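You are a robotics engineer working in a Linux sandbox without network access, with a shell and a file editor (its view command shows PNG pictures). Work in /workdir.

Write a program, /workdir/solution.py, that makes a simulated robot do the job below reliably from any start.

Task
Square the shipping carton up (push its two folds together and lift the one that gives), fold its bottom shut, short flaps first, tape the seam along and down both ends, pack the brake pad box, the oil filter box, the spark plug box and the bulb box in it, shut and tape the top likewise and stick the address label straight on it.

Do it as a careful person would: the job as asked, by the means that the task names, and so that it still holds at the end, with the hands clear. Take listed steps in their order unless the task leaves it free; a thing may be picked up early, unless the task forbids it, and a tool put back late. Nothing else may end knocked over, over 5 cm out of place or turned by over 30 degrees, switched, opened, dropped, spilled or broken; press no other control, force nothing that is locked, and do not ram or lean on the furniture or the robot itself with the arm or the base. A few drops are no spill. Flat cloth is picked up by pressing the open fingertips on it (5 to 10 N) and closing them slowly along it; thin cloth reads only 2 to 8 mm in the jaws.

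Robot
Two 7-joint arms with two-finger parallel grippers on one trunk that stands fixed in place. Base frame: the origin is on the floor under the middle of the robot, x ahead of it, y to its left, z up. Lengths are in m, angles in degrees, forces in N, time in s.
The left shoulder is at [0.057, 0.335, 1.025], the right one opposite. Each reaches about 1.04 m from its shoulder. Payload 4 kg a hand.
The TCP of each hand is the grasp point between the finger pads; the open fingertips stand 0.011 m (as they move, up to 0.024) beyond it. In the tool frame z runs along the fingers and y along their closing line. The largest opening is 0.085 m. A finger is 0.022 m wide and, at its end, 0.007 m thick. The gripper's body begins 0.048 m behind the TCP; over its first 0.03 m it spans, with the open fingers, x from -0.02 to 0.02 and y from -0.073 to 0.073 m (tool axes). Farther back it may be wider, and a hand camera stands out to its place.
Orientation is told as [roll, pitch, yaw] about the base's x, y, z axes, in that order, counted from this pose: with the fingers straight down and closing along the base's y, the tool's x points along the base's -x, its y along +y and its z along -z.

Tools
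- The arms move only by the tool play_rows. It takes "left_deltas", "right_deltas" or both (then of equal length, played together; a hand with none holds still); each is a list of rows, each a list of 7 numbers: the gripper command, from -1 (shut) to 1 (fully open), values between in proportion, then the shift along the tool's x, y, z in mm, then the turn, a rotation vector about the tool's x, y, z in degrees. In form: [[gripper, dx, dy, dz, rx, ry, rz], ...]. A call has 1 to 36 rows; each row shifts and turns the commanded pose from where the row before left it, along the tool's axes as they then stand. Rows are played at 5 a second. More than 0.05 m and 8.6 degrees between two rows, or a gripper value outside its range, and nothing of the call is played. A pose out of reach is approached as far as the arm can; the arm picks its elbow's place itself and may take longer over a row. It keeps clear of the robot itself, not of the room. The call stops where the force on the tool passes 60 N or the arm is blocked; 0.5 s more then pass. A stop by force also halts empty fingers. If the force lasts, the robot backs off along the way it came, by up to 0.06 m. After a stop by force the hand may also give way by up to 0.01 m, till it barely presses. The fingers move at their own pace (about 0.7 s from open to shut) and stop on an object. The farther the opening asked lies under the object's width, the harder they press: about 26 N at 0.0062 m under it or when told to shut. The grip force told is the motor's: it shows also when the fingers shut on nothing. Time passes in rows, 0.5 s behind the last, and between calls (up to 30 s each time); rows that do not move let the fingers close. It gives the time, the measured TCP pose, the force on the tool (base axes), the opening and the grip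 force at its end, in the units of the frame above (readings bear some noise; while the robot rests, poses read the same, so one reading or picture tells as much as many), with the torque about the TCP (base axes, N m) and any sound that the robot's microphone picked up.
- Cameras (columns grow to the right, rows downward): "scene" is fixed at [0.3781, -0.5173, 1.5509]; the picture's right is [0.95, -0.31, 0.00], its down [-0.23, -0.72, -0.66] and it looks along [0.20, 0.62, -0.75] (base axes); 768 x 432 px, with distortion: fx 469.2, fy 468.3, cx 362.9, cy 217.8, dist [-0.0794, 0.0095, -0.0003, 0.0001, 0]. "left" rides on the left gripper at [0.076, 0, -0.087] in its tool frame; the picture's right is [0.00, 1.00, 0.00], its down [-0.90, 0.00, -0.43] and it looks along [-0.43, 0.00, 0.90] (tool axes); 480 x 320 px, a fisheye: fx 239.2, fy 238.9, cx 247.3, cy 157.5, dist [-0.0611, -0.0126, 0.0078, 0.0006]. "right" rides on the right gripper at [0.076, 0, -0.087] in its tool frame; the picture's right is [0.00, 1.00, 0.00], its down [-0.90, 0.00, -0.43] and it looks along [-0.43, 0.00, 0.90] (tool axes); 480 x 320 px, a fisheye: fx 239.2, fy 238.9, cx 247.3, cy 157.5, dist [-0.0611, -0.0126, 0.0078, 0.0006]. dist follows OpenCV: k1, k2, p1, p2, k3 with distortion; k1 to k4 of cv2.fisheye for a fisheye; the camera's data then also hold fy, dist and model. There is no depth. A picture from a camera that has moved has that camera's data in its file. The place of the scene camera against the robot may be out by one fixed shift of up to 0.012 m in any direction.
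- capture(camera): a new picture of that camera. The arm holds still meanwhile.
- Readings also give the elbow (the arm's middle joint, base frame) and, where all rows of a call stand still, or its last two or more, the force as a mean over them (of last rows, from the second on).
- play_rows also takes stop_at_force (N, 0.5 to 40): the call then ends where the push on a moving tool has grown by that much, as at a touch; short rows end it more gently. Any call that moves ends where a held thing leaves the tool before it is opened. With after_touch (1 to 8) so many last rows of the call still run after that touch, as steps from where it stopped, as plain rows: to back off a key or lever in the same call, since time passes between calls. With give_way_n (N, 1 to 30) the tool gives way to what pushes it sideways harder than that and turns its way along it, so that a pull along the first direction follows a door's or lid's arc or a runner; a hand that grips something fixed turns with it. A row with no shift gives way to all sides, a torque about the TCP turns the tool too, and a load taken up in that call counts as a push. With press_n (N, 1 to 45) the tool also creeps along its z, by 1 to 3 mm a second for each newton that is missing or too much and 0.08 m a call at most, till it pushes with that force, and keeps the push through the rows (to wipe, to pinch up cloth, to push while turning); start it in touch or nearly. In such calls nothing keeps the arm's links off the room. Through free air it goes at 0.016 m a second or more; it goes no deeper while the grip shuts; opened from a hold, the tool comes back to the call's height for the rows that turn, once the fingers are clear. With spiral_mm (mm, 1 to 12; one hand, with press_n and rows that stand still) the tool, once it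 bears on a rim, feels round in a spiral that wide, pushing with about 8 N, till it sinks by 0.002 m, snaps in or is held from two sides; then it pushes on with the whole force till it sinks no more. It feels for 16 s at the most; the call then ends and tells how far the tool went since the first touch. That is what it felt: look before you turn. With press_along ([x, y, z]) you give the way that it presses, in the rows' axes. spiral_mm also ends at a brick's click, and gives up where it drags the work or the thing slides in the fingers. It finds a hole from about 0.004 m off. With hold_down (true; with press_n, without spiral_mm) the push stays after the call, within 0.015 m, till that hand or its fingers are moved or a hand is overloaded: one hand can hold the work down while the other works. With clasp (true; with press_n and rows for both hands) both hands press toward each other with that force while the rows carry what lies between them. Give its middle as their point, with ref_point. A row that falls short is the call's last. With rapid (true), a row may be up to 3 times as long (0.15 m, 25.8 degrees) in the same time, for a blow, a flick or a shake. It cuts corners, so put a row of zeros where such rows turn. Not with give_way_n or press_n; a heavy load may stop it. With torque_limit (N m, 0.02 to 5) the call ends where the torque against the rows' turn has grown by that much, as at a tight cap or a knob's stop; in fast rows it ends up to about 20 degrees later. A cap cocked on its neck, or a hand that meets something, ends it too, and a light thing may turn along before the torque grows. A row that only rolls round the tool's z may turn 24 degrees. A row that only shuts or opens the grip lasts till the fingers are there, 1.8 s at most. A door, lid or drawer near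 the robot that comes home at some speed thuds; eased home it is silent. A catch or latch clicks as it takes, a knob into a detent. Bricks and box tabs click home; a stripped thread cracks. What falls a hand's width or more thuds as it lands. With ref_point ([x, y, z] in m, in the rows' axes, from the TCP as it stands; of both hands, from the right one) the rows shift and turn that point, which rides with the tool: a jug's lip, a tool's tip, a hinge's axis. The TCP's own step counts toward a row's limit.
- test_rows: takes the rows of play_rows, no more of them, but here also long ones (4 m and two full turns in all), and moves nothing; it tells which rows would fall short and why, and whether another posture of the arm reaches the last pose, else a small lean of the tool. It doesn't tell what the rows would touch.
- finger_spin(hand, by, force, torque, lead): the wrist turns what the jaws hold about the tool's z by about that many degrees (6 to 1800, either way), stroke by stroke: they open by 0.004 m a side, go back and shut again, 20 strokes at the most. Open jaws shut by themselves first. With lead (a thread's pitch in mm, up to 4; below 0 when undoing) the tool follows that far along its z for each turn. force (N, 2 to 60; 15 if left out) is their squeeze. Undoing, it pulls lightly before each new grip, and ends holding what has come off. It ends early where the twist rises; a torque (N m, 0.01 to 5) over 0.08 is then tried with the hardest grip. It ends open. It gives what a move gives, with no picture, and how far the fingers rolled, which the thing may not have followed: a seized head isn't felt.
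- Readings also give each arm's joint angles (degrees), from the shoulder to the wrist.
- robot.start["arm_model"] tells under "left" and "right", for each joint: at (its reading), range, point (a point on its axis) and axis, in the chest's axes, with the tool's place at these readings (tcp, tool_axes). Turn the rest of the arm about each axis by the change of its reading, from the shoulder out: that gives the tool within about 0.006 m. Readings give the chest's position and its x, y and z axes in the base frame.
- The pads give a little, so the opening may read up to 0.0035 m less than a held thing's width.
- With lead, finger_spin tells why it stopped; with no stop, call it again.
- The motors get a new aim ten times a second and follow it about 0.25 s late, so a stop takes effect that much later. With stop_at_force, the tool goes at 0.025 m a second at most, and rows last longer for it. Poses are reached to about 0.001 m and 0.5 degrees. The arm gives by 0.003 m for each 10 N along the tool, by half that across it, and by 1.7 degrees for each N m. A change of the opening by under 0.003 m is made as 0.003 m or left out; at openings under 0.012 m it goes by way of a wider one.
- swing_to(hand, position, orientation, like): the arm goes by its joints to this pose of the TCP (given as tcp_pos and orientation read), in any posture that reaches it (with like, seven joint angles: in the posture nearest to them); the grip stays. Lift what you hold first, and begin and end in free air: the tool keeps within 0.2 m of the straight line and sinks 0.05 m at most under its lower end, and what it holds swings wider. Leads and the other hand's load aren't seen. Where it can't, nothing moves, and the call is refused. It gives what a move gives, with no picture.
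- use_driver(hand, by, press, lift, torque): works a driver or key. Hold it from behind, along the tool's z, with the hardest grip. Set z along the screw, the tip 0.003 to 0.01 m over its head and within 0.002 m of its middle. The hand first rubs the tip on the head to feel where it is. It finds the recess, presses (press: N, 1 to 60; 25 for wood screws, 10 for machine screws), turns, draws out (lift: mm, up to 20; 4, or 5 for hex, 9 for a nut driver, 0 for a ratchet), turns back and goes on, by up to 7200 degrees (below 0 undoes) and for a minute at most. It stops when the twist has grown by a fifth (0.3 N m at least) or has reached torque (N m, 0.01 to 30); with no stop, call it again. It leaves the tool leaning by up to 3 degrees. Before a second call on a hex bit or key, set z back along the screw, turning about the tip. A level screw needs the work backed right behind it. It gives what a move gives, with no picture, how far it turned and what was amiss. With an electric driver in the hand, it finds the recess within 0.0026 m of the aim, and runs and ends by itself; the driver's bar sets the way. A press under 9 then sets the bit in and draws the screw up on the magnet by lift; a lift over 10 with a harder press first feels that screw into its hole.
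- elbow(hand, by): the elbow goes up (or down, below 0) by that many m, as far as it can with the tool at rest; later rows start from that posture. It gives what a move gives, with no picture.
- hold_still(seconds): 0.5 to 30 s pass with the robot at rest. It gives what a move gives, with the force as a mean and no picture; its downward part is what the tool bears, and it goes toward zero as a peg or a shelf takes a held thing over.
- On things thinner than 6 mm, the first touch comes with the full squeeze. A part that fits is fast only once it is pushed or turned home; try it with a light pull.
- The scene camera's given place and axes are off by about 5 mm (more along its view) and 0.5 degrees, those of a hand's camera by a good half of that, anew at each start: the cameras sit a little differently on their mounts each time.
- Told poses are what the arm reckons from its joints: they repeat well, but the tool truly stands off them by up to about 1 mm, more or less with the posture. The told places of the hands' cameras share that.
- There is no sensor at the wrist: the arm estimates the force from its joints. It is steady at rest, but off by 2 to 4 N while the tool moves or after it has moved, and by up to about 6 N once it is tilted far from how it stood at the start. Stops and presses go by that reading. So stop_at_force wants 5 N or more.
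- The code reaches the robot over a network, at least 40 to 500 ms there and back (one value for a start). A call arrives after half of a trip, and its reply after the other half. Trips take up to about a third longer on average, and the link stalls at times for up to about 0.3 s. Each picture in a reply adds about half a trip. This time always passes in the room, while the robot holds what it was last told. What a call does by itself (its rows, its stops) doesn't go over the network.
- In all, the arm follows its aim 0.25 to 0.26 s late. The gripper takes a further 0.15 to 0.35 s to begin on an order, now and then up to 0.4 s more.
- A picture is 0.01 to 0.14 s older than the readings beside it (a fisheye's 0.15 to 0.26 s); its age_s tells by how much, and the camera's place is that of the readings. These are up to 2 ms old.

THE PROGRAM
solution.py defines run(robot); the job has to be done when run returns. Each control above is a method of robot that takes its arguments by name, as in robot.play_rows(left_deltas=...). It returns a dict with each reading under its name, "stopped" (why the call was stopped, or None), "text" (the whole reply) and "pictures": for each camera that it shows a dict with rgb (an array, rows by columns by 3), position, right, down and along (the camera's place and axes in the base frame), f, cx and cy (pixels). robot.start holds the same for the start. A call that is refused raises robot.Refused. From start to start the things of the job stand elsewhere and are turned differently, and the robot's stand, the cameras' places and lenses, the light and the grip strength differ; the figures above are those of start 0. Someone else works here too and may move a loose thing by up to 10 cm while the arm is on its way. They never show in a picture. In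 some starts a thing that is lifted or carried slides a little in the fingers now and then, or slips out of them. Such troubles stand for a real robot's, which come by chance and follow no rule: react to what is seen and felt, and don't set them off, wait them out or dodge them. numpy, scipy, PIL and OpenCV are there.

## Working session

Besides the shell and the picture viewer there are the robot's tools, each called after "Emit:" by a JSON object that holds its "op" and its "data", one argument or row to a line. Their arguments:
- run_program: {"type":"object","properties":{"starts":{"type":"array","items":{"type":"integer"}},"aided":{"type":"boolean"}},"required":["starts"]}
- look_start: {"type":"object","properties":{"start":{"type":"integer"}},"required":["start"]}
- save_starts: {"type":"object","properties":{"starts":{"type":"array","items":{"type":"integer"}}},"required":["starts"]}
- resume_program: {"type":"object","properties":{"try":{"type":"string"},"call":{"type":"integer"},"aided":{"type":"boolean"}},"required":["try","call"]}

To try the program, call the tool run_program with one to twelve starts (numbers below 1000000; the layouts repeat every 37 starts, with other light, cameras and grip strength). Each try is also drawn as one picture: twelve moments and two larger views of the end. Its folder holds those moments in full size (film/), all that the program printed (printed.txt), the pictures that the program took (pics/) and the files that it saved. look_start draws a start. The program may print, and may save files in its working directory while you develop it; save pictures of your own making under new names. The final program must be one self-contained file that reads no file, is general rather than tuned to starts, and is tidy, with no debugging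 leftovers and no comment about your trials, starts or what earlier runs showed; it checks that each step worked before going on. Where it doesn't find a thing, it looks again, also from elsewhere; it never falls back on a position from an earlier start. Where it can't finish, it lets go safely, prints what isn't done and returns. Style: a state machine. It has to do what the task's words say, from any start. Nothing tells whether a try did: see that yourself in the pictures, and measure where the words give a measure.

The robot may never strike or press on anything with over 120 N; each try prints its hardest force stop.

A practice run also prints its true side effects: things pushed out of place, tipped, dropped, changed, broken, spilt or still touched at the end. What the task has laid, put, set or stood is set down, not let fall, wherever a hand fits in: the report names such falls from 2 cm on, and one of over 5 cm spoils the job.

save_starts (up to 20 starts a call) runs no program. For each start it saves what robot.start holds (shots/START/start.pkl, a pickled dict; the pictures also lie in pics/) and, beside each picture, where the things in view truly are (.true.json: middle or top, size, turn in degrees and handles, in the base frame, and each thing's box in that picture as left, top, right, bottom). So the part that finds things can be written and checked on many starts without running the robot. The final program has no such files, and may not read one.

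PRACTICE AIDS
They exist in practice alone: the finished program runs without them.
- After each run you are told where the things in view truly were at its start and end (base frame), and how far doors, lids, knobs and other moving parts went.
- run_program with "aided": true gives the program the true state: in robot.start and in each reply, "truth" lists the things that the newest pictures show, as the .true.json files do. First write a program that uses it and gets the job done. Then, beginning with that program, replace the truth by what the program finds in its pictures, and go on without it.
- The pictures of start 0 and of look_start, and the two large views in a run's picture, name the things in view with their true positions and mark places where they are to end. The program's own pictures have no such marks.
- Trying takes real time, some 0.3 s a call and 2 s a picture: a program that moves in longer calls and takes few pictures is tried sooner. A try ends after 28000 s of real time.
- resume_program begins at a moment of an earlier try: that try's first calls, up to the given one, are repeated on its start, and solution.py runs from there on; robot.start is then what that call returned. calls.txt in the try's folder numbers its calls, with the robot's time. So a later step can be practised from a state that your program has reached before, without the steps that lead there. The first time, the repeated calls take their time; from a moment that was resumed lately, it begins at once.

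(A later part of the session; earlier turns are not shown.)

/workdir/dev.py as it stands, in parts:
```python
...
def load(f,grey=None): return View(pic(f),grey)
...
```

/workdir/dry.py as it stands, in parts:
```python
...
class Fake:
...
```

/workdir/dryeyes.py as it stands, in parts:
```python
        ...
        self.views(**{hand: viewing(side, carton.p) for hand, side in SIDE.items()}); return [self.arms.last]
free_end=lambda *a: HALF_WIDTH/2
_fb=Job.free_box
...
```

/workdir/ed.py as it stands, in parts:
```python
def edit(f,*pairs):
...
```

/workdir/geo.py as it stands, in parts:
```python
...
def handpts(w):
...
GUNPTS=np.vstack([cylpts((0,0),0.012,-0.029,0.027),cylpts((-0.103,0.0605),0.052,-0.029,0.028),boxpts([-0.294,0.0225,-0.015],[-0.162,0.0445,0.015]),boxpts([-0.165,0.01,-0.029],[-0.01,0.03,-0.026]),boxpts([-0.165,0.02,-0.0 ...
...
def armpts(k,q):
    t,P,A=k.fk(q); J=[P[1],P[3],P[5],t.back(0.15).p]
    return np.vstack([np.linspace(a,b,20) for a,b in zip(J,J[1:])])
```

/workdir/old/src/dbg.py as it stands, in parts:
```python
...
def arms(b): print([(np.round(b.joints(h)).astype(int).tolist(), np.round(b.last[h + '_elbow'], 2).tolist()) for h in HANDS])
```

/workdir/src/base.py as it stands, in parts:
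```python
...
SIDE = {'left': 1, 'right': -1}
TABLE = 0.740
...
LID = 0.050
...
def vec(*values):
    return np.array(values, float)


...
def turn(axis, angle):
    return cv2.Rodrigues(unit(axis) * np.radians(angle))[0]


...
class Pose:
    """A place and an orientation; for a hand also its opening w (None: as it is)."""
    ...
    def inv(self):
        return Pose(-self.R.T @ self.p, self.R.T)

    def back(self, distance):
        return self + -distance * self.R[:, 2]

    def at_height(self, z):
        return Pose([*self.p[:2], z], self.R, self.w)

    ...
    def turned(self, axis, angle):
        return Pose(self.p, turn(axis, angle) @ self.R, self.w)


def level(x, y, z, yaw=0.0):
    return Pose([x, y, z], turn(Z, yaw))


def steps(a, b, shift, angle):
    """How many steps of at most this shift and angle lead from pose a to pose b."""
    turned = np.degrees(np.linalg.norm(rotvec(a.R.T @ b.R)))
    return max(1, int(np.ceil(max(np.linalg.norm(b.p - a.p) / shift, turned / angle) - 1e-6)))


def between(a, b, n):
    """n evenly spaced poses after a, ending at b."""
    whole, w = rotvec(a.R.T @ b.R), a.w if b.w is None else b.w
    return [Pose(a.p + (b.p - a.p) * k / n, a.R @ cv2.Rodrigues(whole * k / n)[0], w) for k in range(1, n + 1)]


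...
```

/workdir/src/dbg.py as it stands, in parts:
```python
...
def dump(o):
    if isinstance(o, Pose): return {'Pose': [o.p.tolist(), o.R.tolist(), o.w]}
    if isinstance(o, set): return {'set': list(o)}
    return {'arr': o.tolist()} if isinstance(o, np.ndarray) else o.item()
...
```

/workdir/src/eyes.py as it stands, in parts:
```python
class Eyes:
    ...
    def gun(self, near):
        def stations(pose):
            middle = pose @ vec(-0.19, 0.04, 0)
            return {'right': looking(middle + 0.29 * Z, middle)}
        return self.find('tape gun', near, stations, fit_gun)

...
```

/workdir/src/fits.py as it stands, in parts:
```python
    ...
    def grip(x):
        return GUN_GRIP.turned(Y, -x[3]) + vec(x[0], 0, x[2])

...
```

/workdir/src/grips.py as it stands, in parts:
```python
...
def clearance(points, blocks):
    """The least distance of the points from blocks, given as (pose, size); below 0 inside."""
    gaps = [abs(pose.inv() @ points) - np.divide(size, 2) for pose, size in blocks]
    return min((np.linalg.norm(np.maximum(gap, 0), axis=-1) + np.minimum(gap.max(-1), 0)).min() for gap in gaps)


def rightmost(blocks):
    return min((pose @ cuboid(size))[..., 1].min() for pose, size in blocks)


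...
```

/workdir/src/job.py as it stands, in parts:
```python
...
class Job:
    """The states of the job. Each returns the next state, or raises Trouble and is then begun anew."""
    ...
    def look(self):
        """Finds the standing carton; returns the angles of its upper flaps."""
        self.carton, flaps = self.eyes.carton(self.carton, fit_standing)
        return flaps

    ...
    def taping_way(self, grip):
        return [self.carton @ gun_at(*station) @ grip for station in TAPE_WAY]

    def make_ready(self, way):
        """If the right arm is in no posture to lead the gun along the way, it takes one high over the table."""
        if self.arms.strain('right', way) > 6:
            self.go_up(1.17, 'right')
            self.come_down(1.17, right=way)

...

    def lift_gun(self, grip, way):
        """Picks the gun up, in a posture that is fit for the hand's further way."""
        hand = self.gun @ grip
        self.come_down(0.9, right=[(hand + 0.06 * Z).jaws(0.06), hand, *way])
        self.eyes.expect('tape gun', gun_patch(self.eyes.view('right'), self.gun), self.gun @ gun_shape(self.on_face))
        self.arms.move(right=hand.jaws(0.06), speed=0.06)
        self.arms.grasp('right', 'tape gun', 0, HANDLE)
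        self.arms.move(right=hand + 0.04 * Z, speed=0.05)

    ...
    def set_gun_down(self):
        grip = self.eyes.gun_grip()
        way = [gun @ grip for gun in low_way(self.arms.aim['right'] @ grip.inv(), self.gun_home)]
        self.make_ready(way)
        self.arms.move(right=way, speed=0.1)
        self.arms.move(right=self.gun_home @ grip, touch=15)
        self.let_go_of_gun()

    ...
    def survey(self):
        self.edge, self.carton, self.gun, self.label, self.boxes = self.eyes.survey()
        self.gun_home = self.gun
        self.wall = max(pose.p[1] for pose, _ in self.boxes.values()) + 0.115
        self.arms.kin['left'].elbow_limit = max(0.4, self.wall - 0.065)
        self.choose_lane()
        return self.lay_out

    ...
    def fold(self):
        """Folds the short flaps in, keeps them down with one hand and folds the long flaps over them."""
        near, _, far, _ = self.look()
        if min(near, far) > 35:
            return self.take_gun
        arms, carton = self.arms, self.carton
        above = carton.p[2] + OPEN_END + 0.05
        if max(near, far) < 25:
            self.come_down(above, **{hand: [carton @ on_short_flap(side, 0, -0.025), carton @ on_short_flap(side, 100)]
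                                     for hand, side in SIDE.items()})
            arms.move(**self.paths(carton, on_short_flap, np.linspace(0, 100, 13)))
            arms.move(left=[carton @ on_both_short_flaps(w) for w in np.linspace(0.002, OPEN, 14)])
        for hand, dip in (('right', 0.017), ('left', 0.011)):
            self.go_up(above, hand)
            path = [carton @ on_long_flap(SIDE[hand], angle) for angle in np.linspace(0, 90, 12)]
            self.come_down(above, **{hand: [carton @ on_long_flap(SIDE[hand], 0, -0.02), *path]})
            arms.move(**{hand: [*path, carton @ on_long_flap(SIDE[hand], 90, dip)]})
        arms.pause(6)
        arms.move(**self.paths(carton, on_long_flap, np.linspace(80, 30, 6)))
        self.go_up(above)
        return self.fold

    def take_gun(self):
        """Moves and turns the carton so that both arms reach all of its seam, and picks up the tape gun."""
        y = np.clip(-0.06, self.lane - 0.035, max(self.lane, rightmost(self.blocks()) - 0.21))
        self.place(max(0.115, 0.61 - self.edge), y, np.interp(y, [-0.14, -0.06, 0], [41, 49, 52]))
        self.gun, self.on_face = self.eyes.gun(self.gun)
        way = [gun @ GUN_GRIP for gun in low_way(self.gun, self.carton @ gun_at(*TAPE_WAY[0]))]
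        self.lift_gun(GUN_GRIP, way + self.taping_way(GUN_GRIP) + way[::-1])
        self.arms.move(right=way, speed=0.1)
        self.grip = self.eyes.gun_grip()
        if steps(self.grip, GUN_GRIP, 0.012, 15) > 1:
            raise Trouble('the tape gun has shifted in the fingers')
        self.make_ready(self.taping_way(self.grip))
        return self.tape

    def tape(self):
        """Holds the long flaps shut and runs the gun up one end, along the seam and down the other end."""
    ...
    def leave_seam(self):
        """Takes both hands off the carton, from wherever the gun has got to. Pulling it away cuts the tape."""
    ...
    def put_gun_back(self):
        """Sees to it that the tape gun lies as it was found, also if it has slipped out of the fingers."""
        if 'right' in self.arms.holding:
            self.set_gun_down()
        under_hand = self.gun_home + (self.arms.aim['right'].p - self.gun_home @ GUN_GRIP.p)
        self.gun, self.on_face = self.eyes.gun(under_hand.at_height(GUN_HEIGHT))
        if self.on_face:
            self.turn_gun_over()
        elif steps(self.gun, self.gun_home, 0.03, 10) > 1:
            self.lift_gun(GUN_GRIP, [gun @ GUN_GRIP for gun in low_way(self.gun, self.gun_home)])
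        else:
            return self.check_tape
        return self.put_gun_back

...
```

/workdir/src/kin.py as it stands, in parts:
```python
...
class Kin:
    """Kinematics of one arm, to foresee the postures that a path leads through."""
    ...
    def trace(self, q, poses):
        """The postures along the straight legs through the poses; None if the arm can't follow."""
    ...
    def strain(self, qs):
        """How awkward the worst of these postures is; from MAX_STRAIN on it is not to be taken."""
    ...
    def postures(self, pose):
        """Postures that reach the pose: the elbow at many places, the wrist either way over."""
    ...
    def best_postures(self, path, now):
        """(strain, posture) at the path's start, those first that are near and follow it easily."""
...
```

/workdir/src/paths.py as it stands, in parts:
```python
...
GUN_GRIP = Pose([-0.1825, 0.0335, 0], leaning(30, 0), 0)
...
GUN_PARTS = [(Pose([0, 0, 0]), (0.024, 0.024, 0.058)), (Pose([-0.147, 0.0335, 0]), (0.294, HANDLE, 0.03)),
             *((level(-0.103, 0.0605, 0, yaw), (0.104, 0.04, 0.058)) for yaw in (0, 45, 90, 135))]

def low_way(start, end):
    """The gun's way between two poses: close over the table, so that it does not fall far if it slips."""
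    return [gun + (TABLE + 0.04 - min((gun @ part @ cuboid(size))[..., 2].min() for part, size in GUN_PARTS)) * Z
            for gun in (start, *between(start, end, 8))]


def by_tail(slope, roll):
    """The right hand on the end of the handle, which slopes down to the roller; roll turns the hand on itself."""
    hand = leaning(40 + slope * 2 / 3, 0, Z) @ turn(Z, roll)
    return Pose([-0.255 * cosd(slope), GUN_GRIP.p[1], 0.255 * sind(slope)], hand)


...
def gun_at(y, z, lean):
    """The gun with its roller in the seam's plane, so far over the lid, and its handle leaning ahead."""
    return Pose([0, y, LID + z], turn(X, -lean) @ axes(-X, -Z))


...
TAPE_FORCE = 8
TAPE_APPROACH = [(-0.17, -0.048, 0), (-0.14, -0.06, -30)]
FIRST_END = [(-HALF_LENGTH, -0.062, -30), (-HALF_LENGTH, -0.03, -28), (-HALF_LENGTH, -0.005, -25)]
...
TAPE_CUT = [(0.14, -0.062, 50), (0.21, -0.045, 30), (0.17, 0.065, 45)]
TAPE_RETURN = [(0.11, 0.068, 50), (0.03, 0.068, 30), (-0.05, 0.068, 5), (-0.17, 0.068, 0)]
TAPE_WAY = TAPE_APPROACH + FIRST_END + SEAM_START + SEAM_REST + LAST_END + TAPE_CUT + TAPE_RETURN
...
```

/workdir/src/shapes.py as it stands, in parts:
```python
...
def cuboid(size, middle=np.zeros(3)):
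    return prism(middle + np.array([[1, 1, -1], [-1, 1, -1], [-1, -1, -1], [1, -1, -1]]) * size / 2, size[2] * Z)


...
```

```bash
cd /workdir; cat > t10.py <<'E'
import dry as D
from dry import *
def setup(n):
    D.N=str(n); r=Fake(n); r.swings=[]; job=r.job=Job(r); job.survey()
    y = np.clip(-0.06, job.lane - 0.035, max(job.lane, rightmost(job.blocks()) - 0.21))
    return job,(job.edge+max(0.115,0.61-job.edge),y,np.interp(y, [-0.14, -0.06, 0], [41, 49, 52]))
import pickle,os
if not os.path.exists('t10.pkl'):
    S={}
    for n in range(37):
        job,c=setup(n); S[n]=(c,(job.gun.p.tolist(),job.gun.yaw),job.edge)
    pickle.dump(S,open('t10.pkl','wb'))
S=pickle.load(open('t10.pkl','rb'))
K=Kin(pickle.load(open('shots/0/start.pkl','rb')),'right')
def blocks(C):
    return [(C.at_height(C.p[2]+LID-0.2),(0.157,0.227,0.4))]+[(C@Pose([s*0.075,0,0.0483],turn(Y,-s*45))@Pose([0,0,0.038]),(0.005,0.227,0.076)) for s in (1,-1)]
HP=handpts(0.022)[::9]; GP=GUNPTS[::5]
def dense(way):
    out=[way[0]]
    for b in way[1:]: out+=between(out[-1],b,steps(out[-1],b,0.015,5))
    return out
def geo(way,C,edge):
    W=dense(way); pts=np.vstack([np.vstack([g@GUN_GRIP@HP,g@GP]) for g in W])
    low=pts[pts[:,2]<TABLE+0.08]
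    return clearance(pts,blocks(C)), low[:,0].max()-edge, min(g.p[1] for g in W), pts[:,2].min()-TABLE
def cases(ns):
    for n in ns:
        c,(p,yaw),edge=S[n]
        for z in (0.864,0.79): yield n,z,level(c[0],c[1],z,c[2]),level(*p,yaw),edge
if __name__=='__main__':
    for n in range(37): print(n,np.round(S[n][0],3),np.round(S[n][1][0],3),round(S[n][1][1]))
    def lw(start,end,piv):
        P=Pose(piv*GUN_GRIP.p); return [lower(h@P.inv()) for h in (start@P,*between(start@P,end@P,8))]
    def lower(gun): return gun + (TABLE + 0.04 - min((gun @ part @ cuboid(size))[..., 2].min() for part, size in GUN_PARTS)) * Z
    for piv in (0,0.5,1,1.4):
        for sx,sy in ((0,-0.17),(0,-0.22),(-0.05,-0.2),(-0.05,-0.24),(-0.1,-0.2)):
            R=[]
            for n,z,C,G,edge in cases(range(0,37,2)):
                st=C@(gun_at(sy,-0.048,0)+sx*X)
                R.append(geo(lw(G,st,piv)+[C@gun_at(-0.14,-0.06,-30)][:0],C,edge))
            R=np.array(R); print(piv,sx,sy,'clear',R[::2,0].min().round(3),R[1::2,0].min().round(3),'xmax',R[:,1].max().round(3),'ymin',R[:,2].min().round(3),'z',R[:,3].min().round(3),flush=True)
E
timeout 570 python3 t10.py
```

```text
0 [ 0.61 -0.06 49.  ] [ 0.761 -0.475  0.769] -3
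1 [ 0.61 -0.06 49.  ] [ 0.824 -0.533  0.769] -18
2 [ 0.61  -0.074 47.554] [ 0.773 -0.411  0.769] 26
3 [ 0.61 -0.06 49.  ] [ 0.77  -0.502  0.769] -22
4 [ 0.61  -0.084 46.627] [ 0.896 -0.373  0.769] 21
5 [ 0.61 -0.06 49.  ] [ 0.783 -0.437  0.769] 1
6 [ 0.61 -0.06 49.  ] [ 0.776 -0.44   0.769] 0
7 [ 0.61  -0.075 47.527] [ 0.844 -0.372  0.769] 26
8 [ 0.61 -0.06 49.  ] [ 0.812 -0.385  0.769] -6
9 [ 0.61  -0.078 47.154] [ 0.772 -0.495  0.769] -29
10 [ 0.61 -0.06 49.  ] [ 0.778 -0.458  0.769] -3
11 [ 0.61 -0.06 49.  ] [ 0.815 -0.408  0.769] 12
12 [ 0.61 -0.06 49.  ] [ 0.824 -0.4    0.769] -4
13 [ 0.61 -0.06 49.  ] [ 0.874 -0.482  0.769] 4
14 [ 0.61 -0.06 49.  ] [ 0.76  -0.503  0.769] -16
15 [ 0.61 -0.06 49.  ] [ 0.868 -0.39   0.769] 2
16 [ 0.61  -0.067 48.279] [ 0.74  -0.517  0.769] -20
17 [ 0.61  -0.007 51.66 ] [ 0.86  -0.276  0.769] 14
18 [ 0.61 -0.06 49.  ] [ 0.803 -0.505  0.769] -9
19 [ 0.61  -0.077 47.349] [ 0.849 -0.381  0.769] 8
20 [ 0.61  -0.082 46.816] [ 0.868 -0.397  0.769] 9
21 [ 0.61 -0.06 49.  ] [ 0.782 -0.443  0.769] -18
22 [ 0.61 -0.06 49.  ] [ 0.789 -0.377  0.769] 14
23 [ 0.61 -0.06 49.  ] [ 0.808 -0.363  0.769] 25
24 [ 0.61  -0.061 48.867] [ 0.779 -0.484  0.769] -19
25 [ 0.61 -0.06 49.  ] [ 0.778 -0.49   0.769] 0
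26 [ 0.61  -0.071 47.88 ] [ 0.778 -0.45   0.769] 0
27 [ 0.61  -0.073 47.689] [ 0.773 -0.511  0.769] -10
28 [ 0.61 -0.06 49.  ] [ 0.846 -0.423  0.769] -14
29 [ 0.61  -0.075 47.489] [ 0.784 -0.362  0.769] 25
30 [ 0.61  -0.082 46.788] [ 0.776 -0.466  0.769] -3
31 [ 0.61 -0.06 49.  ] [ 0.783 -0.452  0.769] 0
32 [ 0.649 -0.083 46.67 ] [ 0.891 -0.432  0.769] 8
33 [ 0.61 -0.03 50.5 ] [ 0.854 -0.327  0.769] 8
34 [ 0.61 -0.06 49.  ] [ 0.79  -0.371  0.769] 6
35 [ 0.61  -0.074 47.637] [ 0.769 -0.531  0.769] -16
36 [ 0.61  -0.063 48.685] [ 0.817 -0.332  0.769] 26
0 0 -0.17 clear -0.013 0.009 xmax 0.452 ymin -0.517 z 0.04
0 0 -0.22 clear -0.009 0.022 xmax 0.452 ymin -0.517 z 0.04
0 -0.05 -0.2 clear -0.003 0.022 xmax 0.452 ymin -0.517 z 0.04
0 -0.05 -0.24 clear -0.002 0.032 xmax 0.452 ymin -0.517 z 0.04
0 -0.1 -0.2 clear 0.002 0.028 xmax 0.452 ymin -0.517 z 0.04
0.5 0 -0.17 clear 0.006 0.045 xmax 0.452 ymin -0.517 z 0.04
0.5 0 -0.22 clear 0.012 0.056 xmax 0.452 ymin -0.517 z 0.04
0.5 -0.05 -0.2 clear 0.019 0.06 xmax 0.452 ymin -0.517 z 0.04
0.5 -0.05 -0.24 clear 0.022 0.064 xmax 0.452 ymin -0.517 z 0.04
0.5 -0.1 -0.2 clear 0.033 0.065 xmax 0.452 ymin -0.517 z 0.04
1 0 -0.17 clear 0.033 0.045 xmax 0.455 ymin -0.517 z 0.04
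1 0 -0.22 clear 0.039 0.077 xmax 0.459 ymin -0.518 z 0.04
1 -0.05 -0.2 clear 0.049 0.075 xmax 0.453 ymin -0.521 z 0.04
1 -0.05 -0.24 clear 0.054 0.082 xmax 0.457 ymin -0.525 z 0.04
1 -0.1 -0.2 clear 0.064 0.075 xmax 0.452 ymin -0.526 z 0.04
1.4 0 -0.17 clear 0.045 0.045 xmax 0.463 ymin -0.53 z 0.04
1.4 0 -0.22 clear 0.068 0.082 xmax 0.467 ymin -0.534 z 0.04
1.4 -0.05 -0.2 clear 0.075 0.075 xmax 0.461 ymin -0.54 z 0.04
1.4 -0.05 -0.24 clear 0.081 0.082 xmax 0.465 ymin -0.547 z 0.04
1.4 -0.1 -0.2 clear 0.075 0.075 xmax 0.457 ymin -0.55 z 0.04
```

```bash
cd /workdir; python3 - <<'E'
from ed import *
edit('paths',(('def low_way','def by_tail'),'''def low_way(start, end, grip):
    """The hand's way between two poses that keeps the gun close over the table, from where it cannot fall far."""
    def lowest(gun):
        return min((gun @ part @ cuboid(size))[..., 2].min() for part, size in GUN_PARTS)
    return [hand + (TABLE + 0.04 - lowest(hand @ grip.inv())) * Z for hand in (start, *between(start, end, 8))]


'''),("TAPE_APPROACH = [(-0.17, -0.048, 0)","TAPE_APPROACH = [(-0.19, -0.048, 0)"),("(-0.05, 0.068, 5), (-0.17, 0.068, 0)]","(-0.05, 0.068, 5), (-0.19, 0.068, 0)]"))
edit('job',("way = [gun @ grip for gun in low_way(self.arms.aim['right'] @ grip.inv(), self.gun_home)]","way = low_way(self.arms.aim['right'], self.gun_home @ grip, grip)"),
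("way = [gun @ GUN_GRIP for gun in low_way(self.gun, self.carton @ gun_at(*TAPE_WAY[0]))]","way = low_way(self.gun @ GUN_GRIP, self.taping_way(GUN_GRIP)[0], GUN_GRIP)"),
("[gun @ GUN_GRIP for gun in low_way(self.gun, self.gun_home)]","low_way(self.gun @ GUN_GRIP, self.gun_home @ GUN_GRIP, GUN_GRIP)"))
E
cat ed.py; sed -n '/def low_way/,/def by_roller/p' src/paths.py
sed -i 's/free_end=lambda \*a: HALF_WIDTH\/2/free_end=lambda *a: 0/' dryeyes.py
cat > t11.py <<'E'
from t10 import *
def tw(C,g): return [C@gun_at(*s)@g for s in TAPE_WAY]
for n,z,C,G,edge in cases(eval(sys.argv[1])):
    way=low_way(G@GUN_GRIP,tw(C,GUN_GRIP)[0],GUN_GRIP); out=[]
    for q in K.postures(G@GUN_GRIP+0.1*Z):
        t=K.trace(q,[G@GUN_GRIP]+way); s0=K.strain(t)
        if s0>10: continue
        ss=[K.strain(K.trace(t[-1],tw(C,GUN_GRIP.turned(Y,-d)))) for d in (0,5,10,14)]
        out.append((max(s0,*ss[:3]),s0,ss,q,t[-1]))
    out.sort(key=lambda o:o[0])
    print(n,z,len(out))
    for o in out[:2]+sorted(out,key=lambda o:max(o[1],o[2][0]))[:1]: print('   %.1f'%o[1],np.round(o[2],1),o[3].round().astype(int),o[4].round().astype(int),flush=True)
E
(timeout 570 python3 t11.py "(0,1,2,4,9)" > /tmp/a.txt &  timeout 570 python3 t11.py "(13,17,32,36,20)" > /tmp/b.txt; wait); cat /tmp/a.txt /tmp/b.txt
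```

```text
def edit(f,*pairs):
    s=open('/workdir/src/%s.py'%f).read()
    for a,b in pairs:
        if isinstance(a,tuple):
            i=s.index(a[0]); j=s.index(a[1],i); s=s[:i]+b+s[j:]
        else:
            assert s.count(a)==1,(f,a,s.count(a)); s=s.replace(a,b)
    open('/workdir/src/%s.py'%f,'w').write(s)
def low_way(start, end, grip):
    """The hand's way between two poses that keeps the gun close over the table, from where it cannot fall far."""
    def lowest(gun):
        return min((gun @ part @ cuboid(size))[..., 2].min() for part, size in GUN_PARTS)
    return [hand + (TABLE + 0.04 - lowest(hand @ grip.inv())) * Z for hand in (start, *between(start, end, 8))]


def by_tail(slope, roll):
    """The right hand on the end of the handle, which slopes down to the roller; roll turns the hand on itself."""
    hand = leaning(40 + slope * 2 / 3, 0, Z) @ turn(Z, roll)
    return Pose([-0.255 * cosd(slope), GUN_GRIP.p[1], 0.255 * sind(slope)], hand)


def by_roller(grip, seen):
0 0.864 28
   4.2 [6.1 4.7 4.2 4.2] [ -59   80 -100  116  -77  -80  117] [ -39   91 -109   81  -95  -49   10]
   9.7 [9.8 9.7 9.7 9.7] [ -55   89 -110  116  -73  -94  120] [ -32  101 -128   81  -80  -65   10]
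   1.4 [   1.3  119.  1306.7  985.4] [-57  51 -70 116  91  42 -67] [ -39   66  -70   81   24   21 -135]
0 0.79 28
   0.6 [  1.6   1.4   3.7 189.7] [-29  30 -20 117  41   7 -29] [-34  57 -51  81 -26  22 -96]
   4.2 [8.8 7.4 6.1 5. ] [ -59   80 -100  116  -77  -80  117] [ -39   91 -109   81  -95  -49   10]
   1.4 [  1.5   4.  192.5 270.5] [-57  51 -70 116  91  42 -67] [ -39   66  -70   81   24   21 -135]
1 0.864 27
   2.8 [5.1 3.8 3.4 3.3] [-49  74 -90 100 -77 -77 107] [ -40   87 -103   81 -100  -44   11]
   7.9 [8.6 7.9 7.9 7.9] [ -48   83 -100  100  -71  -88  110] [ -35   98 -121   81  -84  -60    9]
   1.1 [   1.1   64.6  624.3 1012.5] [-39  47 -50 100  79  39 -73] [ -38   64  -65   81   11   20 -125]
1 0.79 27
   0.5 [  2.7   2.    3.4 186.1] [-15  36 -10 101  40  17 -45] [-33  56 -49  81 -32  23 -92]
   0.4 [  4.7   3.1   3.8 137.3] [ -8  36   0 101  20  14 -28] [-27  51 -34  81 -55  30 -76]
   1.1 [  1.4   1.5 183.2 210.9] [-39  47 -50 100  79  39 -73] [ -38   64  -65   81   11   20 -125]
2 0.864 24
   3.3 [194.7 209.  203.3 162.4] [  18   77  100  106 -103  108  111] [  23   61   67   85 -116   89  -71]
   2.0 [191.1 199.1 213.6 180.5] [ 18  68  90 106 -96  96 113] [  22   58   62   85 -113   85  -69]
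   1.5 [   1.2  435.7  568.8 1020.3] [-68  65 -80 103  70  46  -5] [ -40   62  -64   82    6   19 -121]
2 0.79 24
   0.8 [  2.2   1.7   3.3 192.9] [-63  51 -60 103  44  29  14] [-36  56 -51  83 -30  22 -93]
   0.5 [  2.8   4.4   4.  191.8] [-58  45 -50 103  26  24  29] [-31  52 -40  83 -48  26 -80]
   1.5 [  1.4   1.5  96.7 201.2] [-68  65 -80 103  70  46  -5] [ -40   62  -64   82    6   19 -121]
4 0.864 26
   4.3 [4.1 3.3 3.3 3.2] [ -49   84 -100   85  -87  -72  163] [ -44   84  -98   83 -105  -39   11]
   7.9 [8.3 7.4 7.4 7.4] [ -47   91 -110   85  -79  -81  164] [ -39   97 -119   83  -86  -58    8]
   1.2 [   1.3  497.6  593.6 1020.9] [-48  64 -70  85  66  45 -10] [ -41   62  -64   83    5   19 -120]
4 0.79 26
   0.6 [  2.2   1.7   3.3 196.7] [-41  53 -50  86  41  32   5] [-37  56 -51  83 -29  21 -93]
   0.9 [  1.4   1.4   4.1 199.6] [-45  58 -60  85  55  38  -4] [ -40   59  -58   83  -13   19 -106]
   0.9 [  1.4   1.4   4.1 199.6] [-45  58 -60  85  55  38  -4] [ -40   59  -58   83  -13   19 -106]
9 0.864 25
   2.6 [4.1 4.1 3.7 3.4] [-38  64 -80 105 -82 -77  82] [ -44   82  -94   83 -109  -36   13]
   5.1 [6.7 5.4 5.1 5.1] [-39  73 -90 105 -77 -88  84] [ -41   93 -111   83  -92  -51    8]
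   1.2 [   1.2  395.1  439.5 1034.4] [-17  37 -30 106  72  35 -92] [ -40   61  -61   83   -3   19 -114]
9 0.79 25
   1.0 [  1.8   1.4   3.4 196.1] [  3  33   0 107  48  21 -75] [-37  56 -52  83 -26  21 -95]
   2.6 [  1.4   1.4   4.1 197.7] [-10  35 -20 106  66  30 -89] [ -39   59  -57   83  -14   20 -105]
   1.2 [  1.4   1.4  24.8 197.1] [-17  37 -30 106  72  35 -92] [ -40   61  -61   83   -3   19 -114]
13 0.864 27
   4.1 [5.7 4.4 3.7 3.7] [ -53   84 -100   92  -79  -75  144] [ -39   90 -107   81  -97  -47   10]
   9.2 [9.5 9.2 9.2 9.2] [ -51   91 -110   92  -72  -85  146] [ -33  101 -126   81  -81  -64   10]
   1.3 [   1.2  102.1 1509.7  994.4] [-52  61 -70  92  78  45 -35] [ -39   65  -69   81   19   21 -132]
13 0.79 27
   0.6 [  1.6   1.4   3.8 189.8] [-41  46 -40  93  44  25 -14] [-34  57 -52  81 -26  22 -96]
   0.4 [  3.6   4.4   3.9 189.8] [-35  43 -30  93  27  21  -1] [-30  53 -41  81 -45  26 -83]
   1.3 [  1.4   1.9 208.2 246.3] [-52  61 -70  92  78  45 -35] [ -39   65  -69   81   19   21 -132]
17 0.864 26
   2.7 [3.8 3.3 3.2 3.2] [-39  74 -90  99 -82 -67 129] [ -34   81  -93   78 -109  -36   13]
   5.4 [6.8 5.4 5.4 5.4] [ -38   83 -100   99  -76  -79  131] [ -31   93 -113   78  -89  -52    8]
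   1.6 [  1.1 189.2 632.4 953.4] [-34  52 -60  99  77  37 -48] [ -31   63  -63   78    9   20 -126]
17 0.79 26
   0.4 [  2.9   4.    3.  176.7] [-12  38 -20 100  22  15  -7] [-22  52 -36  79 -50  27 -82]
   2.7 [6.  4.7 3.6 3.1] [-39  74 -90  99 -82 -67 129] [ -34   81  -93   78 -109  -36   13]
   0.5 [  1.5   1.5  19.  176.9] [-18  40 -30 100  42  18 -24] [-27  57 -49  78 -27  21 -97]
32 0.864 28
   4.2 [5.5 4.1 3.9 inf] [ -49   84 -100   90  -80  -75  146] [ -38   90 -108   74  -98  -49   15]
   8.9 [8.9 8.9 8.9 inf] [ -47   91 -110   90  -73  -85  148] [ -33  100 -127   74  -82  -63   14]
   1.3 [  1.1  90.9 701.4   inf] [-48  62 -70  90  77  46 -32] [ -38   68  -69   74   20   25 -131]
32 0.79 28
   0.5 [  1.3   1.2   4.8 175.4] [-37  47 -40  90  42  26 -12] [-33  58 -48  74 -25  26 -98]
   0.3 [  3.9   4.9   3.6 175.4] [-32  44 -30  91  25  22   2] [-29  55 -38  74 -43  30 -86]
   0.5 [  1.3   1.2   4.8 175.4] [-37  47 -40  90  42  26 -12] [-33  58 -48  74 -25  26 -98]
36 0.864 25
   3.8 [4.4 4.3 3.6 3.2] [ -55   83 -100  100  -88  -70  159] [ -42   81  -93   81 -112  -35   15]
   8.1 [7.2 6.  6.  6. ] [ -52   91 -110  100  -82  -82  159] [ -38   94 -114   81  -90  -54    9]
   1.5 [   1.2   86.7 1015.7 1000.2] [-56  66 -80 100  76  48 -18] [ -39   65  -68   81   17   21 -130]
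36 0.79 25
   0.6 [  3.8   2.8   3.3 183.3] [-46  47 -50 101  38  24   9] [-33  55 -47  81 -35  23 -90]
   0.4 [  4.2   3.1   3.9 148.9] [-41  43 -40 101  19  21  25] [-28  51 -35  82 -54  29 -77]
   1.5 [  1.4   1.6 202.4 233.3] [-56  66 -80 100  76  48 -18] [ -39   65  -68   81   17   21 -130]
20 0.864 26
   4.2 [6.2 4.9 4.2 4.2] [ -48   83 -100   96  -79  -76  139] [ -42   91 -109   83  -94  -49    8]
   10.0 [10.2 10.  10.  10. ] [ -46   91 -110   96  -72  -87  142] [ -35  102 -128   83  -79  -66    8]
   1.3 [   1.3   76.7 1335.1  997.2] [-47  60 -70  96  80  45 -40] [ -42   65  -69   83   19   20 -132]
20 0.79 26
   0.8 [  1.7   1.4   3.5 198.4] [-35  45 -40  97  48  23 -21] [-38  57 -54  83 -23  20 -98]
   0.5 [  4.2   4.6   4.1 186.4] [-29  42 -30  97  30  19  -6] [-34  53 -45  83 -42  24 -84]
   1.3 [  1.4   1.6 197.3 246. ] [-47  60 -70  96  80  45 -40] [ -42   65  -69   83   19   20 -132]
```

```bash
cd /workdir; python3 - <<'E'
from ed import *
edit('job',("self.lift_gun(GUN_GRIP, way + self.taping_way(GUN_GRIP) + way[::-1])","drooping = GUN_GRIP.turned(Y, -9)\n        self.lift_gun(GUN_GRIP, way + self.taping_way(GUN_GRIP) + self.taping_way(drooping) + way[::-1])"),
("if self.arms.strain('right', way) > 6:","if self.arms.strain('right', way) > 8:"))
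E
cat > t12.py <<'E'
from t10 import *
def one(n,z,droop):
    os.environ['DROOP']=str(droop); D.N=str(n); r=Fake(n); r.swings=[]; job=r.job=Job(r); job.survey()
    job.carton=level(job.edge+0.11,job.lane,z); job.eyes.flaps=(50,90,50,90)
    job.look(); r.log=[]; r.swings=[]; t=time.time()
    try:
        job.take_gun(); job.tape(); job.leave_seam(); job.put_gun_back()
    except Trouble as e: return 'FAIL '+str(e)[-18:]
    t=time.time()-t
    k=job.arms.kin; sl=sr=0; aa=9; cc=9; hs=0; el=9
    for tag,q,P,sw,c in r.log[::2]:
        A={h:armpts(k[h],q[h]) for h in SIDE}; A2={h:np.vstack([A[h],np.linspace(P[h].back(0.15).p,P[h].back(0.05).p,5)]) for h in SIDE}
        aa=min(aa,cKDTree(A2['left']).query(A2['right'])[0].min()); sr=max(sr,k['right'].strain([q['right']])); hs|=sw=='right' and 'right' in c[1]; el=min(el,A['right'][:40,2].min())
        if ('right' in c[1] or 'lift_gun' in tag) and ('take_gun' in tag or 'put_gun' in tag):
            pts=np.vstack([hp(P['right'])[::5]]+([P['right']@job.grip.inv()@GUNPTS[::3]] if 'right' in c[1] else [])); cc=min(cc,clearance(pts,blocks(job.carton)),clearance(A['right'],blocks(job.carton))-0.045)
    return '%4.1f aa%3.0f c%3.0f e%.2f %s'%(sr,1000*aa,1000*cc,el,'SW' if hs else '  ')
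for n in eval(sys.argv[1]): print('%2d'%n,' | '.join(one(n,z,d) for z in (0.864,0.79) for d in eval(sys.argv[2])),flush=True)
E
(timeout 570 python3 t12.py "(0,1,2,4,9,7)" "(0,5,11)" > /tmp/a.txt &  timeout 570 python3 t12.py "(13,17,32,36,20,29)" "(0,5,11)" > /tmp/b.txt; wait); cat /tmp/a.txt /tmp/b.txt
```

```text
 0  4.6 aa174 c 65 e1.02    |  3.8 aa174 c 65 e1.02    |  3.8 aa172 c 65 e1.00 SW |  4.2 aa174 c 65 e1.01    |  3.6 aa174 c 65 e1.02    |  3.6 aa172 c 65 e1.00 SW
 1  4.2 aa174 c 65 e1.02    |  3.3 aa173 c 65 e1.02    |  3.3 aa172 c 65 e1.00    |  3.5 aa174 c 65 e1.01    |  2.7 aa173 c 65 e1.02    |  2.8 aa172 c 65 e1.00 SW
 2  7.9 aa174 c 65 e0.98    | 14.8 aa173 c 65 e1.02    |  4.2 aa172 c 65 e1.00 SW |  2.9 aa174 c 65 e1.01    |  2.7 aa174 c 65 e1.02    | 19.4 aa172 c 65 e1.00   
 4  4.7 aa174 c 65 e1.02    |  4.2 aa173 c 65 e1.02    |  5.5 aa172 c 65 e0.99 SW |  3.4 aa174 c 65 e1.01    |  2.3 aa173 c 65 e1.02    |  3.4 aa172 c 65 e1.00   
 9  4.7 aa174 c 43 e1.02    |  4.0 aa173 c 43 e1.02    |  3.7 aa159 c 40 e1.00 SW |  4.5 aa174 c 65 e1.01    |  3.1 aa174 c 65 e1.02    |  3.2 aa172 c 65 e1.00 SW
 7  6.9 aa174 c 65 e1.01    |  9.9 aa174 c 65 e1.02    |  6.9 aa172 c 65 e0.97 SW |  5.6 aa174 c 65 e1.01    |  4.8 aa173 c 65 e1.02    |  4.4 aa172 c 65 e1.00   
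13  4.7 aa174 c 65 e1.02    |  3.9 aa173 c 65 e1.02    |  3.6 aa172 c 65 e1.00 SW |  2.2 aa174 c 65 e1.01    |  1.8 aa174 c 65 e1.02    |  3.1 aa172 c 65 e1.00   
17  4.3 aa174 c 55 e1.02    |  3.3 aa167 c 55 e1.02 SW |  4.7 aa145 c 55 e1.00 SW |  1.5 aa174 c 65 e1.01    |  1.4 aa174 c 65 e1.02    |  2.8 aa172 c 65 e1.00 SW
32  5.4 aa174 c 65 e1.02    |  3.5 aa174 c 65 e1.02    |  5.0 aa172 c 65 e1.00 SW |  1.1 aa174 c 65 e1.01    |  1.1 aa174 c 65 e1.02    |  3.1 aa172 c 65 e1.00 SW
36  6.4 aa174 c 65 e1.02    |  3.4 aa174 c 65 e1.02 SW |  6.1 aa166 c 65 e0.98 SW |  2.1 aa174 c 65 e1.01    |  2.1 aa174 c 65 e1.02    |  3.4 aa172 c 65 e1.00 SW
20  5.4 aa174 c 65 e1.02    |  4.2 aa174 c 65 e1.02    |  3.8 aa172 c 65 e1.00 SW |  3.0 aa174 c 65 e1.01    |  2.7 aa174 c 65 e1.02    |  3.3 aa172 c 65 e1.00 SW
29  6.3 aa174 c 65 e1.01    |  4.1 aa174 c 65 e1.02    |  6.6 aa172 c 65 e0.97 SW |  4.7 aa174 c 65 e1.00    |  4.1 aa173 c 65 e1.02    |  3.0 aa172 c 65 e1.00   
```

```bash
cd /workdir; cat > t13.py <<'E'
from t10 import *
def one(n,z,droop):
    os.environ['DROOP']=str(droop); D.N=str(n); r=Fake(n); r.swings=[]; job=r.job=Job(r); job.survey()
    job.carton=level(job.edge+0.11,job.lane,z); job.eyes.flaps=(50,90,50,90)
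    job.look(); r.log=[]; r.swings=[]
    job.take_gun(); job.tape(); job.leave_seam(); job.put_gun_back()
    k=job.arms.kin; W={}
    for tag,q,P,sw,c in r.log:
        if 'right' in c[1]:
            s=k['right'].strain([q['right']]); tag+=' SW' if sw else ''
            if s>=W.get(tag,(0,))[0]: W[tag]=(s,q['right'])
    print(n,z,droop)
    for t,(s,q) in W.items(): print('  %-50s %.1f'%(t,s),q.round().astype(int))
for a in eval(sys.argv[1]): one(*a)
E
(timeout 570 python3 t13.py "[(2,0.864,5),(2,0.79,11)]" > /tmp/a.txt &  timeout 570 python3 t13.py "[(17,0.864,5),(0,0.864,11)]" > /tmp/b.txt; wait); cat /tmp/a.txt /tmp/b.txt
```

```text
2 0.864 5
  Btake_gun:276/lift_gun:145                         0.4 [-53  49 -41 106  23  15  33]
  Btake_gun:277                                      0.4 [-30  51 -36  83 -53  28 -76]
  Btape:289                                          0.4 [-30  51 -36  83 -53  28 -76]
  Btape:290                                          0.4 [-30  51 -36  83 -53  28 -76]
  Btape:291/lead_gun:117                             0.3 [-28  48 -33  81 -51  31 -82]
  Btape:292/lay_tape:128                             0.1 [ -22   57  -22   56  -47   63 -116]
  Btape:292/lay_tape:136                             0.1 [ -23   55  -22   59  -47   62 -115]
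  Btape:293/lead_gun:117                             0.1 [ -20   37  -23   73  -45   50 -111]
  Btape:294/lay_tape:128                             0.1 [ -20   36  -24   76  -46   47 -108]
  Btape:294/lay_tape:136                             0.3 [-18  22 -30  97 -51  25 -97]
  Btape:295/hold_lid:104                             0.3 [-18  22 -30  97 -51  25 -97]
  Btape:296/lay_tape:128                             0.3 [-17  22 -30  96 -50  26 -98]
  Btape:296/lay_tape:136                             1.0 [ -9  14 -39 113 -54  -1 -93]
  Btape:297/hold_lid:104                             0.4 [ 42  27 -39 122 -70 -67 -82]
  Btape:298/lead_gun:117                             0.6 [ 48  30 -38 121 -71 -73 -80]
  Btape:299/lay_tape:128                             0.5 [ 47  30 -38 121 -71 -73 -80]
  Btape:299/lay_tape:136                             0.7 [ 46  36 -35 126 -63 -76 -90]
  Bleave_seam:306/lead_gun:117                       0.8 [ 48  36 -38 123 -67 -75 -90]
  Bleave_seam:312                                    0.8 [ 48  36 -38 123 -67 -75 -90]
  Bleave_seam:314/lead_gun:117                       3.9 [ -36   21  -71  100 -152  -17   11]
  Bput_gun_back:320/set_gun_down:162                 3.2 [ -37   54  -78   63 -154  -48   33]
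  Bput_gun_back:320/set_gun_down:163                 1.7 [-70  83 -80 109 -84 -44 164]
2 0.79 11
  Btake_gun:276/lift_gun:145                         0.6 [-57  52 -48 106  42  18  17]
  Btake_gun:277                                      0.6 [-57  52 -48 106  42  18  17]
  Btape:289                                          0.5 [-34  54 -47  83 -37  23 -88]
  Btape:290                                          0.5 [-34  54 -47  83 -37  23 -88]
  Btape:291/lead_gun:117                             0.3 [-29  50 -38  79 -34  29 -96]
  Btape:292/lay_tape:128                             0.2 [ -23   64  -27   52  -35   63 -120]
  Btape:292/lay_tape:136                             0.2 [ -23   55  -28   60  -35   59 -120]
  Btape:293/lead_gun:117                             0.2 [ -22   43  -29   74  -33   46 -115]
  Btape:294/lay_tape:128                             0.2 [ -22   42  -30   77  -34   42 -113]
  Btape:294/lay_tape:136                             0.3 [ -18   29  -35   99  -36   17 -107]
  Btape:295/hold_lid:104                             0.3 [ -18   29  -35   99  -36   17 -107]
  Btape:296/lay_tape:128                             0.3 [ -17   28  -34   99  -35   18 -108]
  Btape:296/lay_tape:136                             0.8 [ 63  32 -13 122 -73 -60 -92]
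  Btape:297/hold_lid:104                             0.8 [ 63  32 -13 122 -73 -60 -92]
  Btape:298/lead_gun:117                             1.1 [ 68  36 -13 119 -76 -66 -90]
  Btape:299/lay_tape:128                             1.1 [ 67  35 -12 120 -75 -65 -90]
  Btape:299/lay_tape:136                             1.3 [  65   42  -11  123  -67  -67 -100]
  Bleave_seam:306/lead_gun:117                       1.3 [  66   42  -12  122  -69  -66 -100]
  Bleave_seam:312                                    1.3 [ 67  41 -13 121 -71 -65 -99]
  Bleave_seam:314/lead_gun:117                       3.4 [ 34  10  -7 115 -91 -15 -60]
  Bput_gun_back:320/set_gun_down:162                 2.9 [ -35   55  -72   66 -152  -46   32]
  Bput_gun_back:320/set_gun_down:163                 1.7 [-73  81 -74 111 -80 -32 161]
17 0.864 5
  Btake_gun:276/lift_gun:145                         0.1 [ -8  44 -13 102  18   6  -3]
  Btake_gun:277                                      0.4 [-19  51 -32  79 -55  29 -78]
  Btake_gun:281/make_ready:113                       0.3 [-18  47 -29  77 -53  33 -84]
  Btake_gun:281/make_ready:114 SW                    0.1 [ -12   38  -19   61  -44   50 -108]
  Btake_gun:281/make_ready:114                       0.1 [ -5  41  -6  71 -58  46 -93]
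  Btape:289                                          0.1 [ -5  41  -6  71 -58  46 -93]
  Btape:290                                          0.1 [ -5  41  -6  71 -58  46 -93]
  Btape:291/lead_gun:117                             0.1 [ -5  41  -6  71 -58  46 -93]
  Btape:292/lay_tape:128                             0.1 [  -9   57   -6   51  -59   68 -115]
  Btape:292/lay_tape:136                             0.1 [  -9   56   -6   55  -60   67 -114]
  Btape:293/lead_gun:117                             0.0 [  -7   47   -5   57  -58   65 -116]
  Btape:294/lay_tape:128                             0.0 [  -3   36   -5   72  -57   52 -106]
  Btape:294/lay_tape:136                             0.2 [  5  23  -9  93 -60  30 -93]
  Btape:295/hold_lid:104                             0.2 [  5  23  -9  93 -60  30 -93]
  Btape:296/lay_tape:128                             0.2 [  6  23  -9  92 -59  30 -95]
  Btape:296/lay_tape:136                             1.7 [ 15  15 -21 109 -64  -1 -86]
  Btape:297/hold_lid:104                             0.4 [ 53  28 -28 117 -70 -61 -81]
  Btape:298/lead_gun:117                             0.7 [ 58  30 -27 115 -71 -67 -79]
  Btape:299/lay_tape:128                             0.7 [ 57  30 -27 116 -71 -66 -79]
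  Btape:299/lay_tape:136                             0.9 [ 56  36 -25 120 -62 -68 -89]
  Bleave_seam:306/lead_gun:117                       0.9 [ 58  35 -27 118 -67 -68 -88]
  Bleave_seam:312                                    0.9 [ 58  35 -27 118 -67 -68 -88]
  Bleave_seam:314/lead_gun:117                       3.3 [ -29   36  -72   84 -155  -30   17]
  Bput_gun_back:320/set_gun_down:162                 3.1 [ -27   54  -74   58 -155  -48   33]
  Bput_gun_back:320/set_gun_down:163                 0.8 [-34  66 -57 106 -64 -36 102]
0 0.864 11
  Btake_gun:276/lift_gun:145                         0.0 [-19  37  -6 119  21  -6 -10]
  Btake_gun:277                                      0.4 [-28  51 -37  81 -51  28 -78]
  Btake_gun:281/make_ready:113                       0.3 [-26  47 -34  79 -50  32 -84]
  Btake_gun:281/make_ready:114 SW                    3.8 [-24  51 -67  56 -78 -12 -45]
  Btake_gun:281/make_ready:114                       3.0 [ -27   65 -110   49 -113  -74   18]
  Btape:289                                          2.8 [ -33   75 -106   67 -108  -62   12]
  Btape:290                                          2.8 [ -33   75 -106   67 -108  -62   12]
  Btape:291/lead_gun:117                             3.4 [ -25   84 -112   34 -124  -80   23]
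  Btape:292/lay_tape:128                             3.4 [ -25   84 -112   37 -124  -79   22]
  Btape:292/lay_tape:136                             3.3 [ -28   81 -111   48 -123  -75   14]
  Btape:293/lead_gun:117                             3.3 [ -28   77 -111   51 -122  -74   11]
  Btape:294/lay_tape:128                             3.1 [ -31   72 -109   65 -116  -67    5]
  Btape:294/lay_tape:136                             3.0 [ -32   72 -108   67 -115  -66    4]
  Btape:295/hold_lid:104                             2.6 [ -33   61 -104   90 -103  -56  -15]
  Btape:296/lay_tape:128                             2.6 [ -33   61 -104   89 -103  -56  -15]
  Btape:296/lay_tape:136                             2.6 [ -33   61 -104   89 -103  -56  -15]
  Btape:297/hold_lid:104                             1.1 [ 29  41 -68 116 -72 -88 -69]
  Btape:298/lead_gun:117                             1.3 [ 36  43 -65 114 -72 -94 -69]
  Btape:299/lay_tape:128                             1.2 [ 35  43 -65 115 -72 -93 -68]
  Btape:299/lay_tape:136                             1.2 [ 34  48 -61 119 -66 -94 -75]
  Bleave_seam:306/lead_gun:117                       1.4 [ 36  48 -63 117 -69 -94 -76]
  Bleave_seam:312                                    1.4 [ 36  48 -63 117 -69 -94 -76]
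  Bleave_seam:314/lead_gun:117                       3.1 [ -27   66 -111   50 -112  -74   17]
  Bput_gun_back:320/set_gun_down:162                 3.0 [ -28   68 -110   54 -112  -72   16]
  Bput_gun_back:320/set_gun_down:163                 1.3 [-61  86 -78 127 -44 -68  98]
```

```bash
cd /workdir; cat > t14.py <<'E'
from t10 import *
def tw(C,g): return [C@gun_at(*s)@g for s in TAPE_WAY]
now=vec(0,30,-10,100,0,50,130)
for n,z,C,G,edge in cases(eval(sys.argv[1])):
    way=low_way(G@GUN_GRIP,tw(C,GUN_GRIP)[0],GUN_GRIP); out=[]
    for hyp in (None,6,9,11):
        path=[G@GUN_GRIP+0.13*Z,G@GUN_GRIP]+way+tw(C,GUN_GRIP)+(tw(C,GUN_GRIP.turned(Y,-hyp)) if hyp else [])+way[::-1]
        R=K.best_postures(path,now)
        if not R: out.append('none'); continue
        s,q=R[0]; t=K.trace(q,path[1:len(way)+2]); o=''
        for d in (0,3,6,9,12):
            g=GUN_GRIP.turned(Y,-d); u=K.trace(t[-1],tw(C,g)); a=K.strain(u)
            b=K.strain(K.trace(u[-1],low_way(tw(C,g)[-1],G@g,g))) if u else 99
            o+='S' if a>8 else 'r' if b>8 else '.'
        out.append('%.1f %4d %s'%(s,q[2],o))
    print('%2d %.2f'%(n,z),' | '.join(out),flush=True)
E
(timeout 570 python3 t14.py "(0,1,2,4,9,7)" > /tmp/a.txt &  timeout 570 python3 t14.py "(13,17,32,36,20,29)" > /tmp/b.txt; wait); cat /tmp/a.txt /tmp/b.txt
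```

```text
 0 0.86 1.4  -70 ..SSS | 4.2  -20 ..SSS | 4.2  -20 ..SSS | 4.2  -20 ..SSS
 0 0.79 1.5  -30 ....S | 2.6  -60 ...SS | 4.4  -20 ..... | 3.9  -20 .....
 1 0.86 1.3  -50 ..SSS | 4.3  -90 ..... | 4.3  -90 ..... | 4.3  -90 .....
 1 0.79 1.5  -20 ....S | 2.1  -50 ...SS | 3.0  -40 ....S | 3.7  -20 ....S
 2 0.86 1.6  -70 ..SSS | 5.5  -50 ..SSS | 5.3  -50 ..SSS | 5.2  -50 ..SSS
 2 0.79 1.4  -70 ....S | 1.6  -80 ...SS | 4.3  -60 ..... | 3.8  -70 ....S
 4 0.86 1.3  -70 ..SSS | 4.3 -100 ..... | 4.3 -100 ..... | 4.3 -100 .....
 4 0.79 1.4  -70 ....S | 1.4  -70 ....S | 4.1  -50 ..... | 3.8  -50 .....
 9 0.86 1.2  -40 ..SSS | 4.6   10 ..SSS | 4.6   10 ..SSS | 4.6   10 ..SSS
 9 0.79 1.4  -40 ...SS | 1.6  -30 ....S | 3.5  -30 ....S | 3.3    0 .....
 7 0.86 1.3  -70 ..SSS | 6.6  -50 ..SSS | 6.6  -50 ..SSS | 6.6  -50 ..SSS
 7 0.79 1.4  -70 ....S | 1.4  -70 ....S | 3.9  -70 ....S | 3.1  -60 ....S
13 0.86 1.3  -50 ..SSS | 4.5  -30 ..SSS | 4.5  -30 ..SSS | 4.5  -30 ..SSS
13 0.79 1.4  -50 ....S | 1.4  -50 ....S | 3.6  -40 ....S | 2.8  -40 ....S
17 0.86 2.1  -40 ..SSS | 4.0  -20 ..SSS | 4.0  -20 ..SSS | 4.0  -20 ..SSS
17 0.79 1.5  -40 ...SS | 2.8  -40 ...SS | 3.4  -30 ....S | 3.4  -30 ....S
32 0.86 1.0  -50 ..SSS | 3.6  -40 ..SSS | 4.9 -100 ..... | 4.9 -100 .....
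32 0.79 1.1  -50 ....S | 1.2  -50 ....S | 2.8  -50 ....S | 3.3  -30 .....
36 0.86 1.5  -80 ..SSS | 6.5  -50 ..SSS | 6.5  -50 ..SSS | 6.5  -50 ..SSS
36 0.79 1.6  -60 ....S | 2.1  -70 ....S | 3.2  -70 ....S | 3.5  -60 ....S
20 0.86 1.4  -70 ..SSS | 4.8  -30 ..SSS | 4.8  -30 ..SSS | 4.8  -30 ..SSS
20 0.79 1.4  -70 ...SS | 2.1  -50 ....S | 2.7  -60 ....S | 3.0  -40 ....S
29 0.86 1.7  -80 ..SSS | 5.3  -50 ..SSS | 5.3  -50 ..SSS | 5.3  -50 ..SSS
29 0.79 1.7  -80 ...SS | 1.7  -80 ...SS | 4.0  -50 ..... | 2.9  -60 ....S
```

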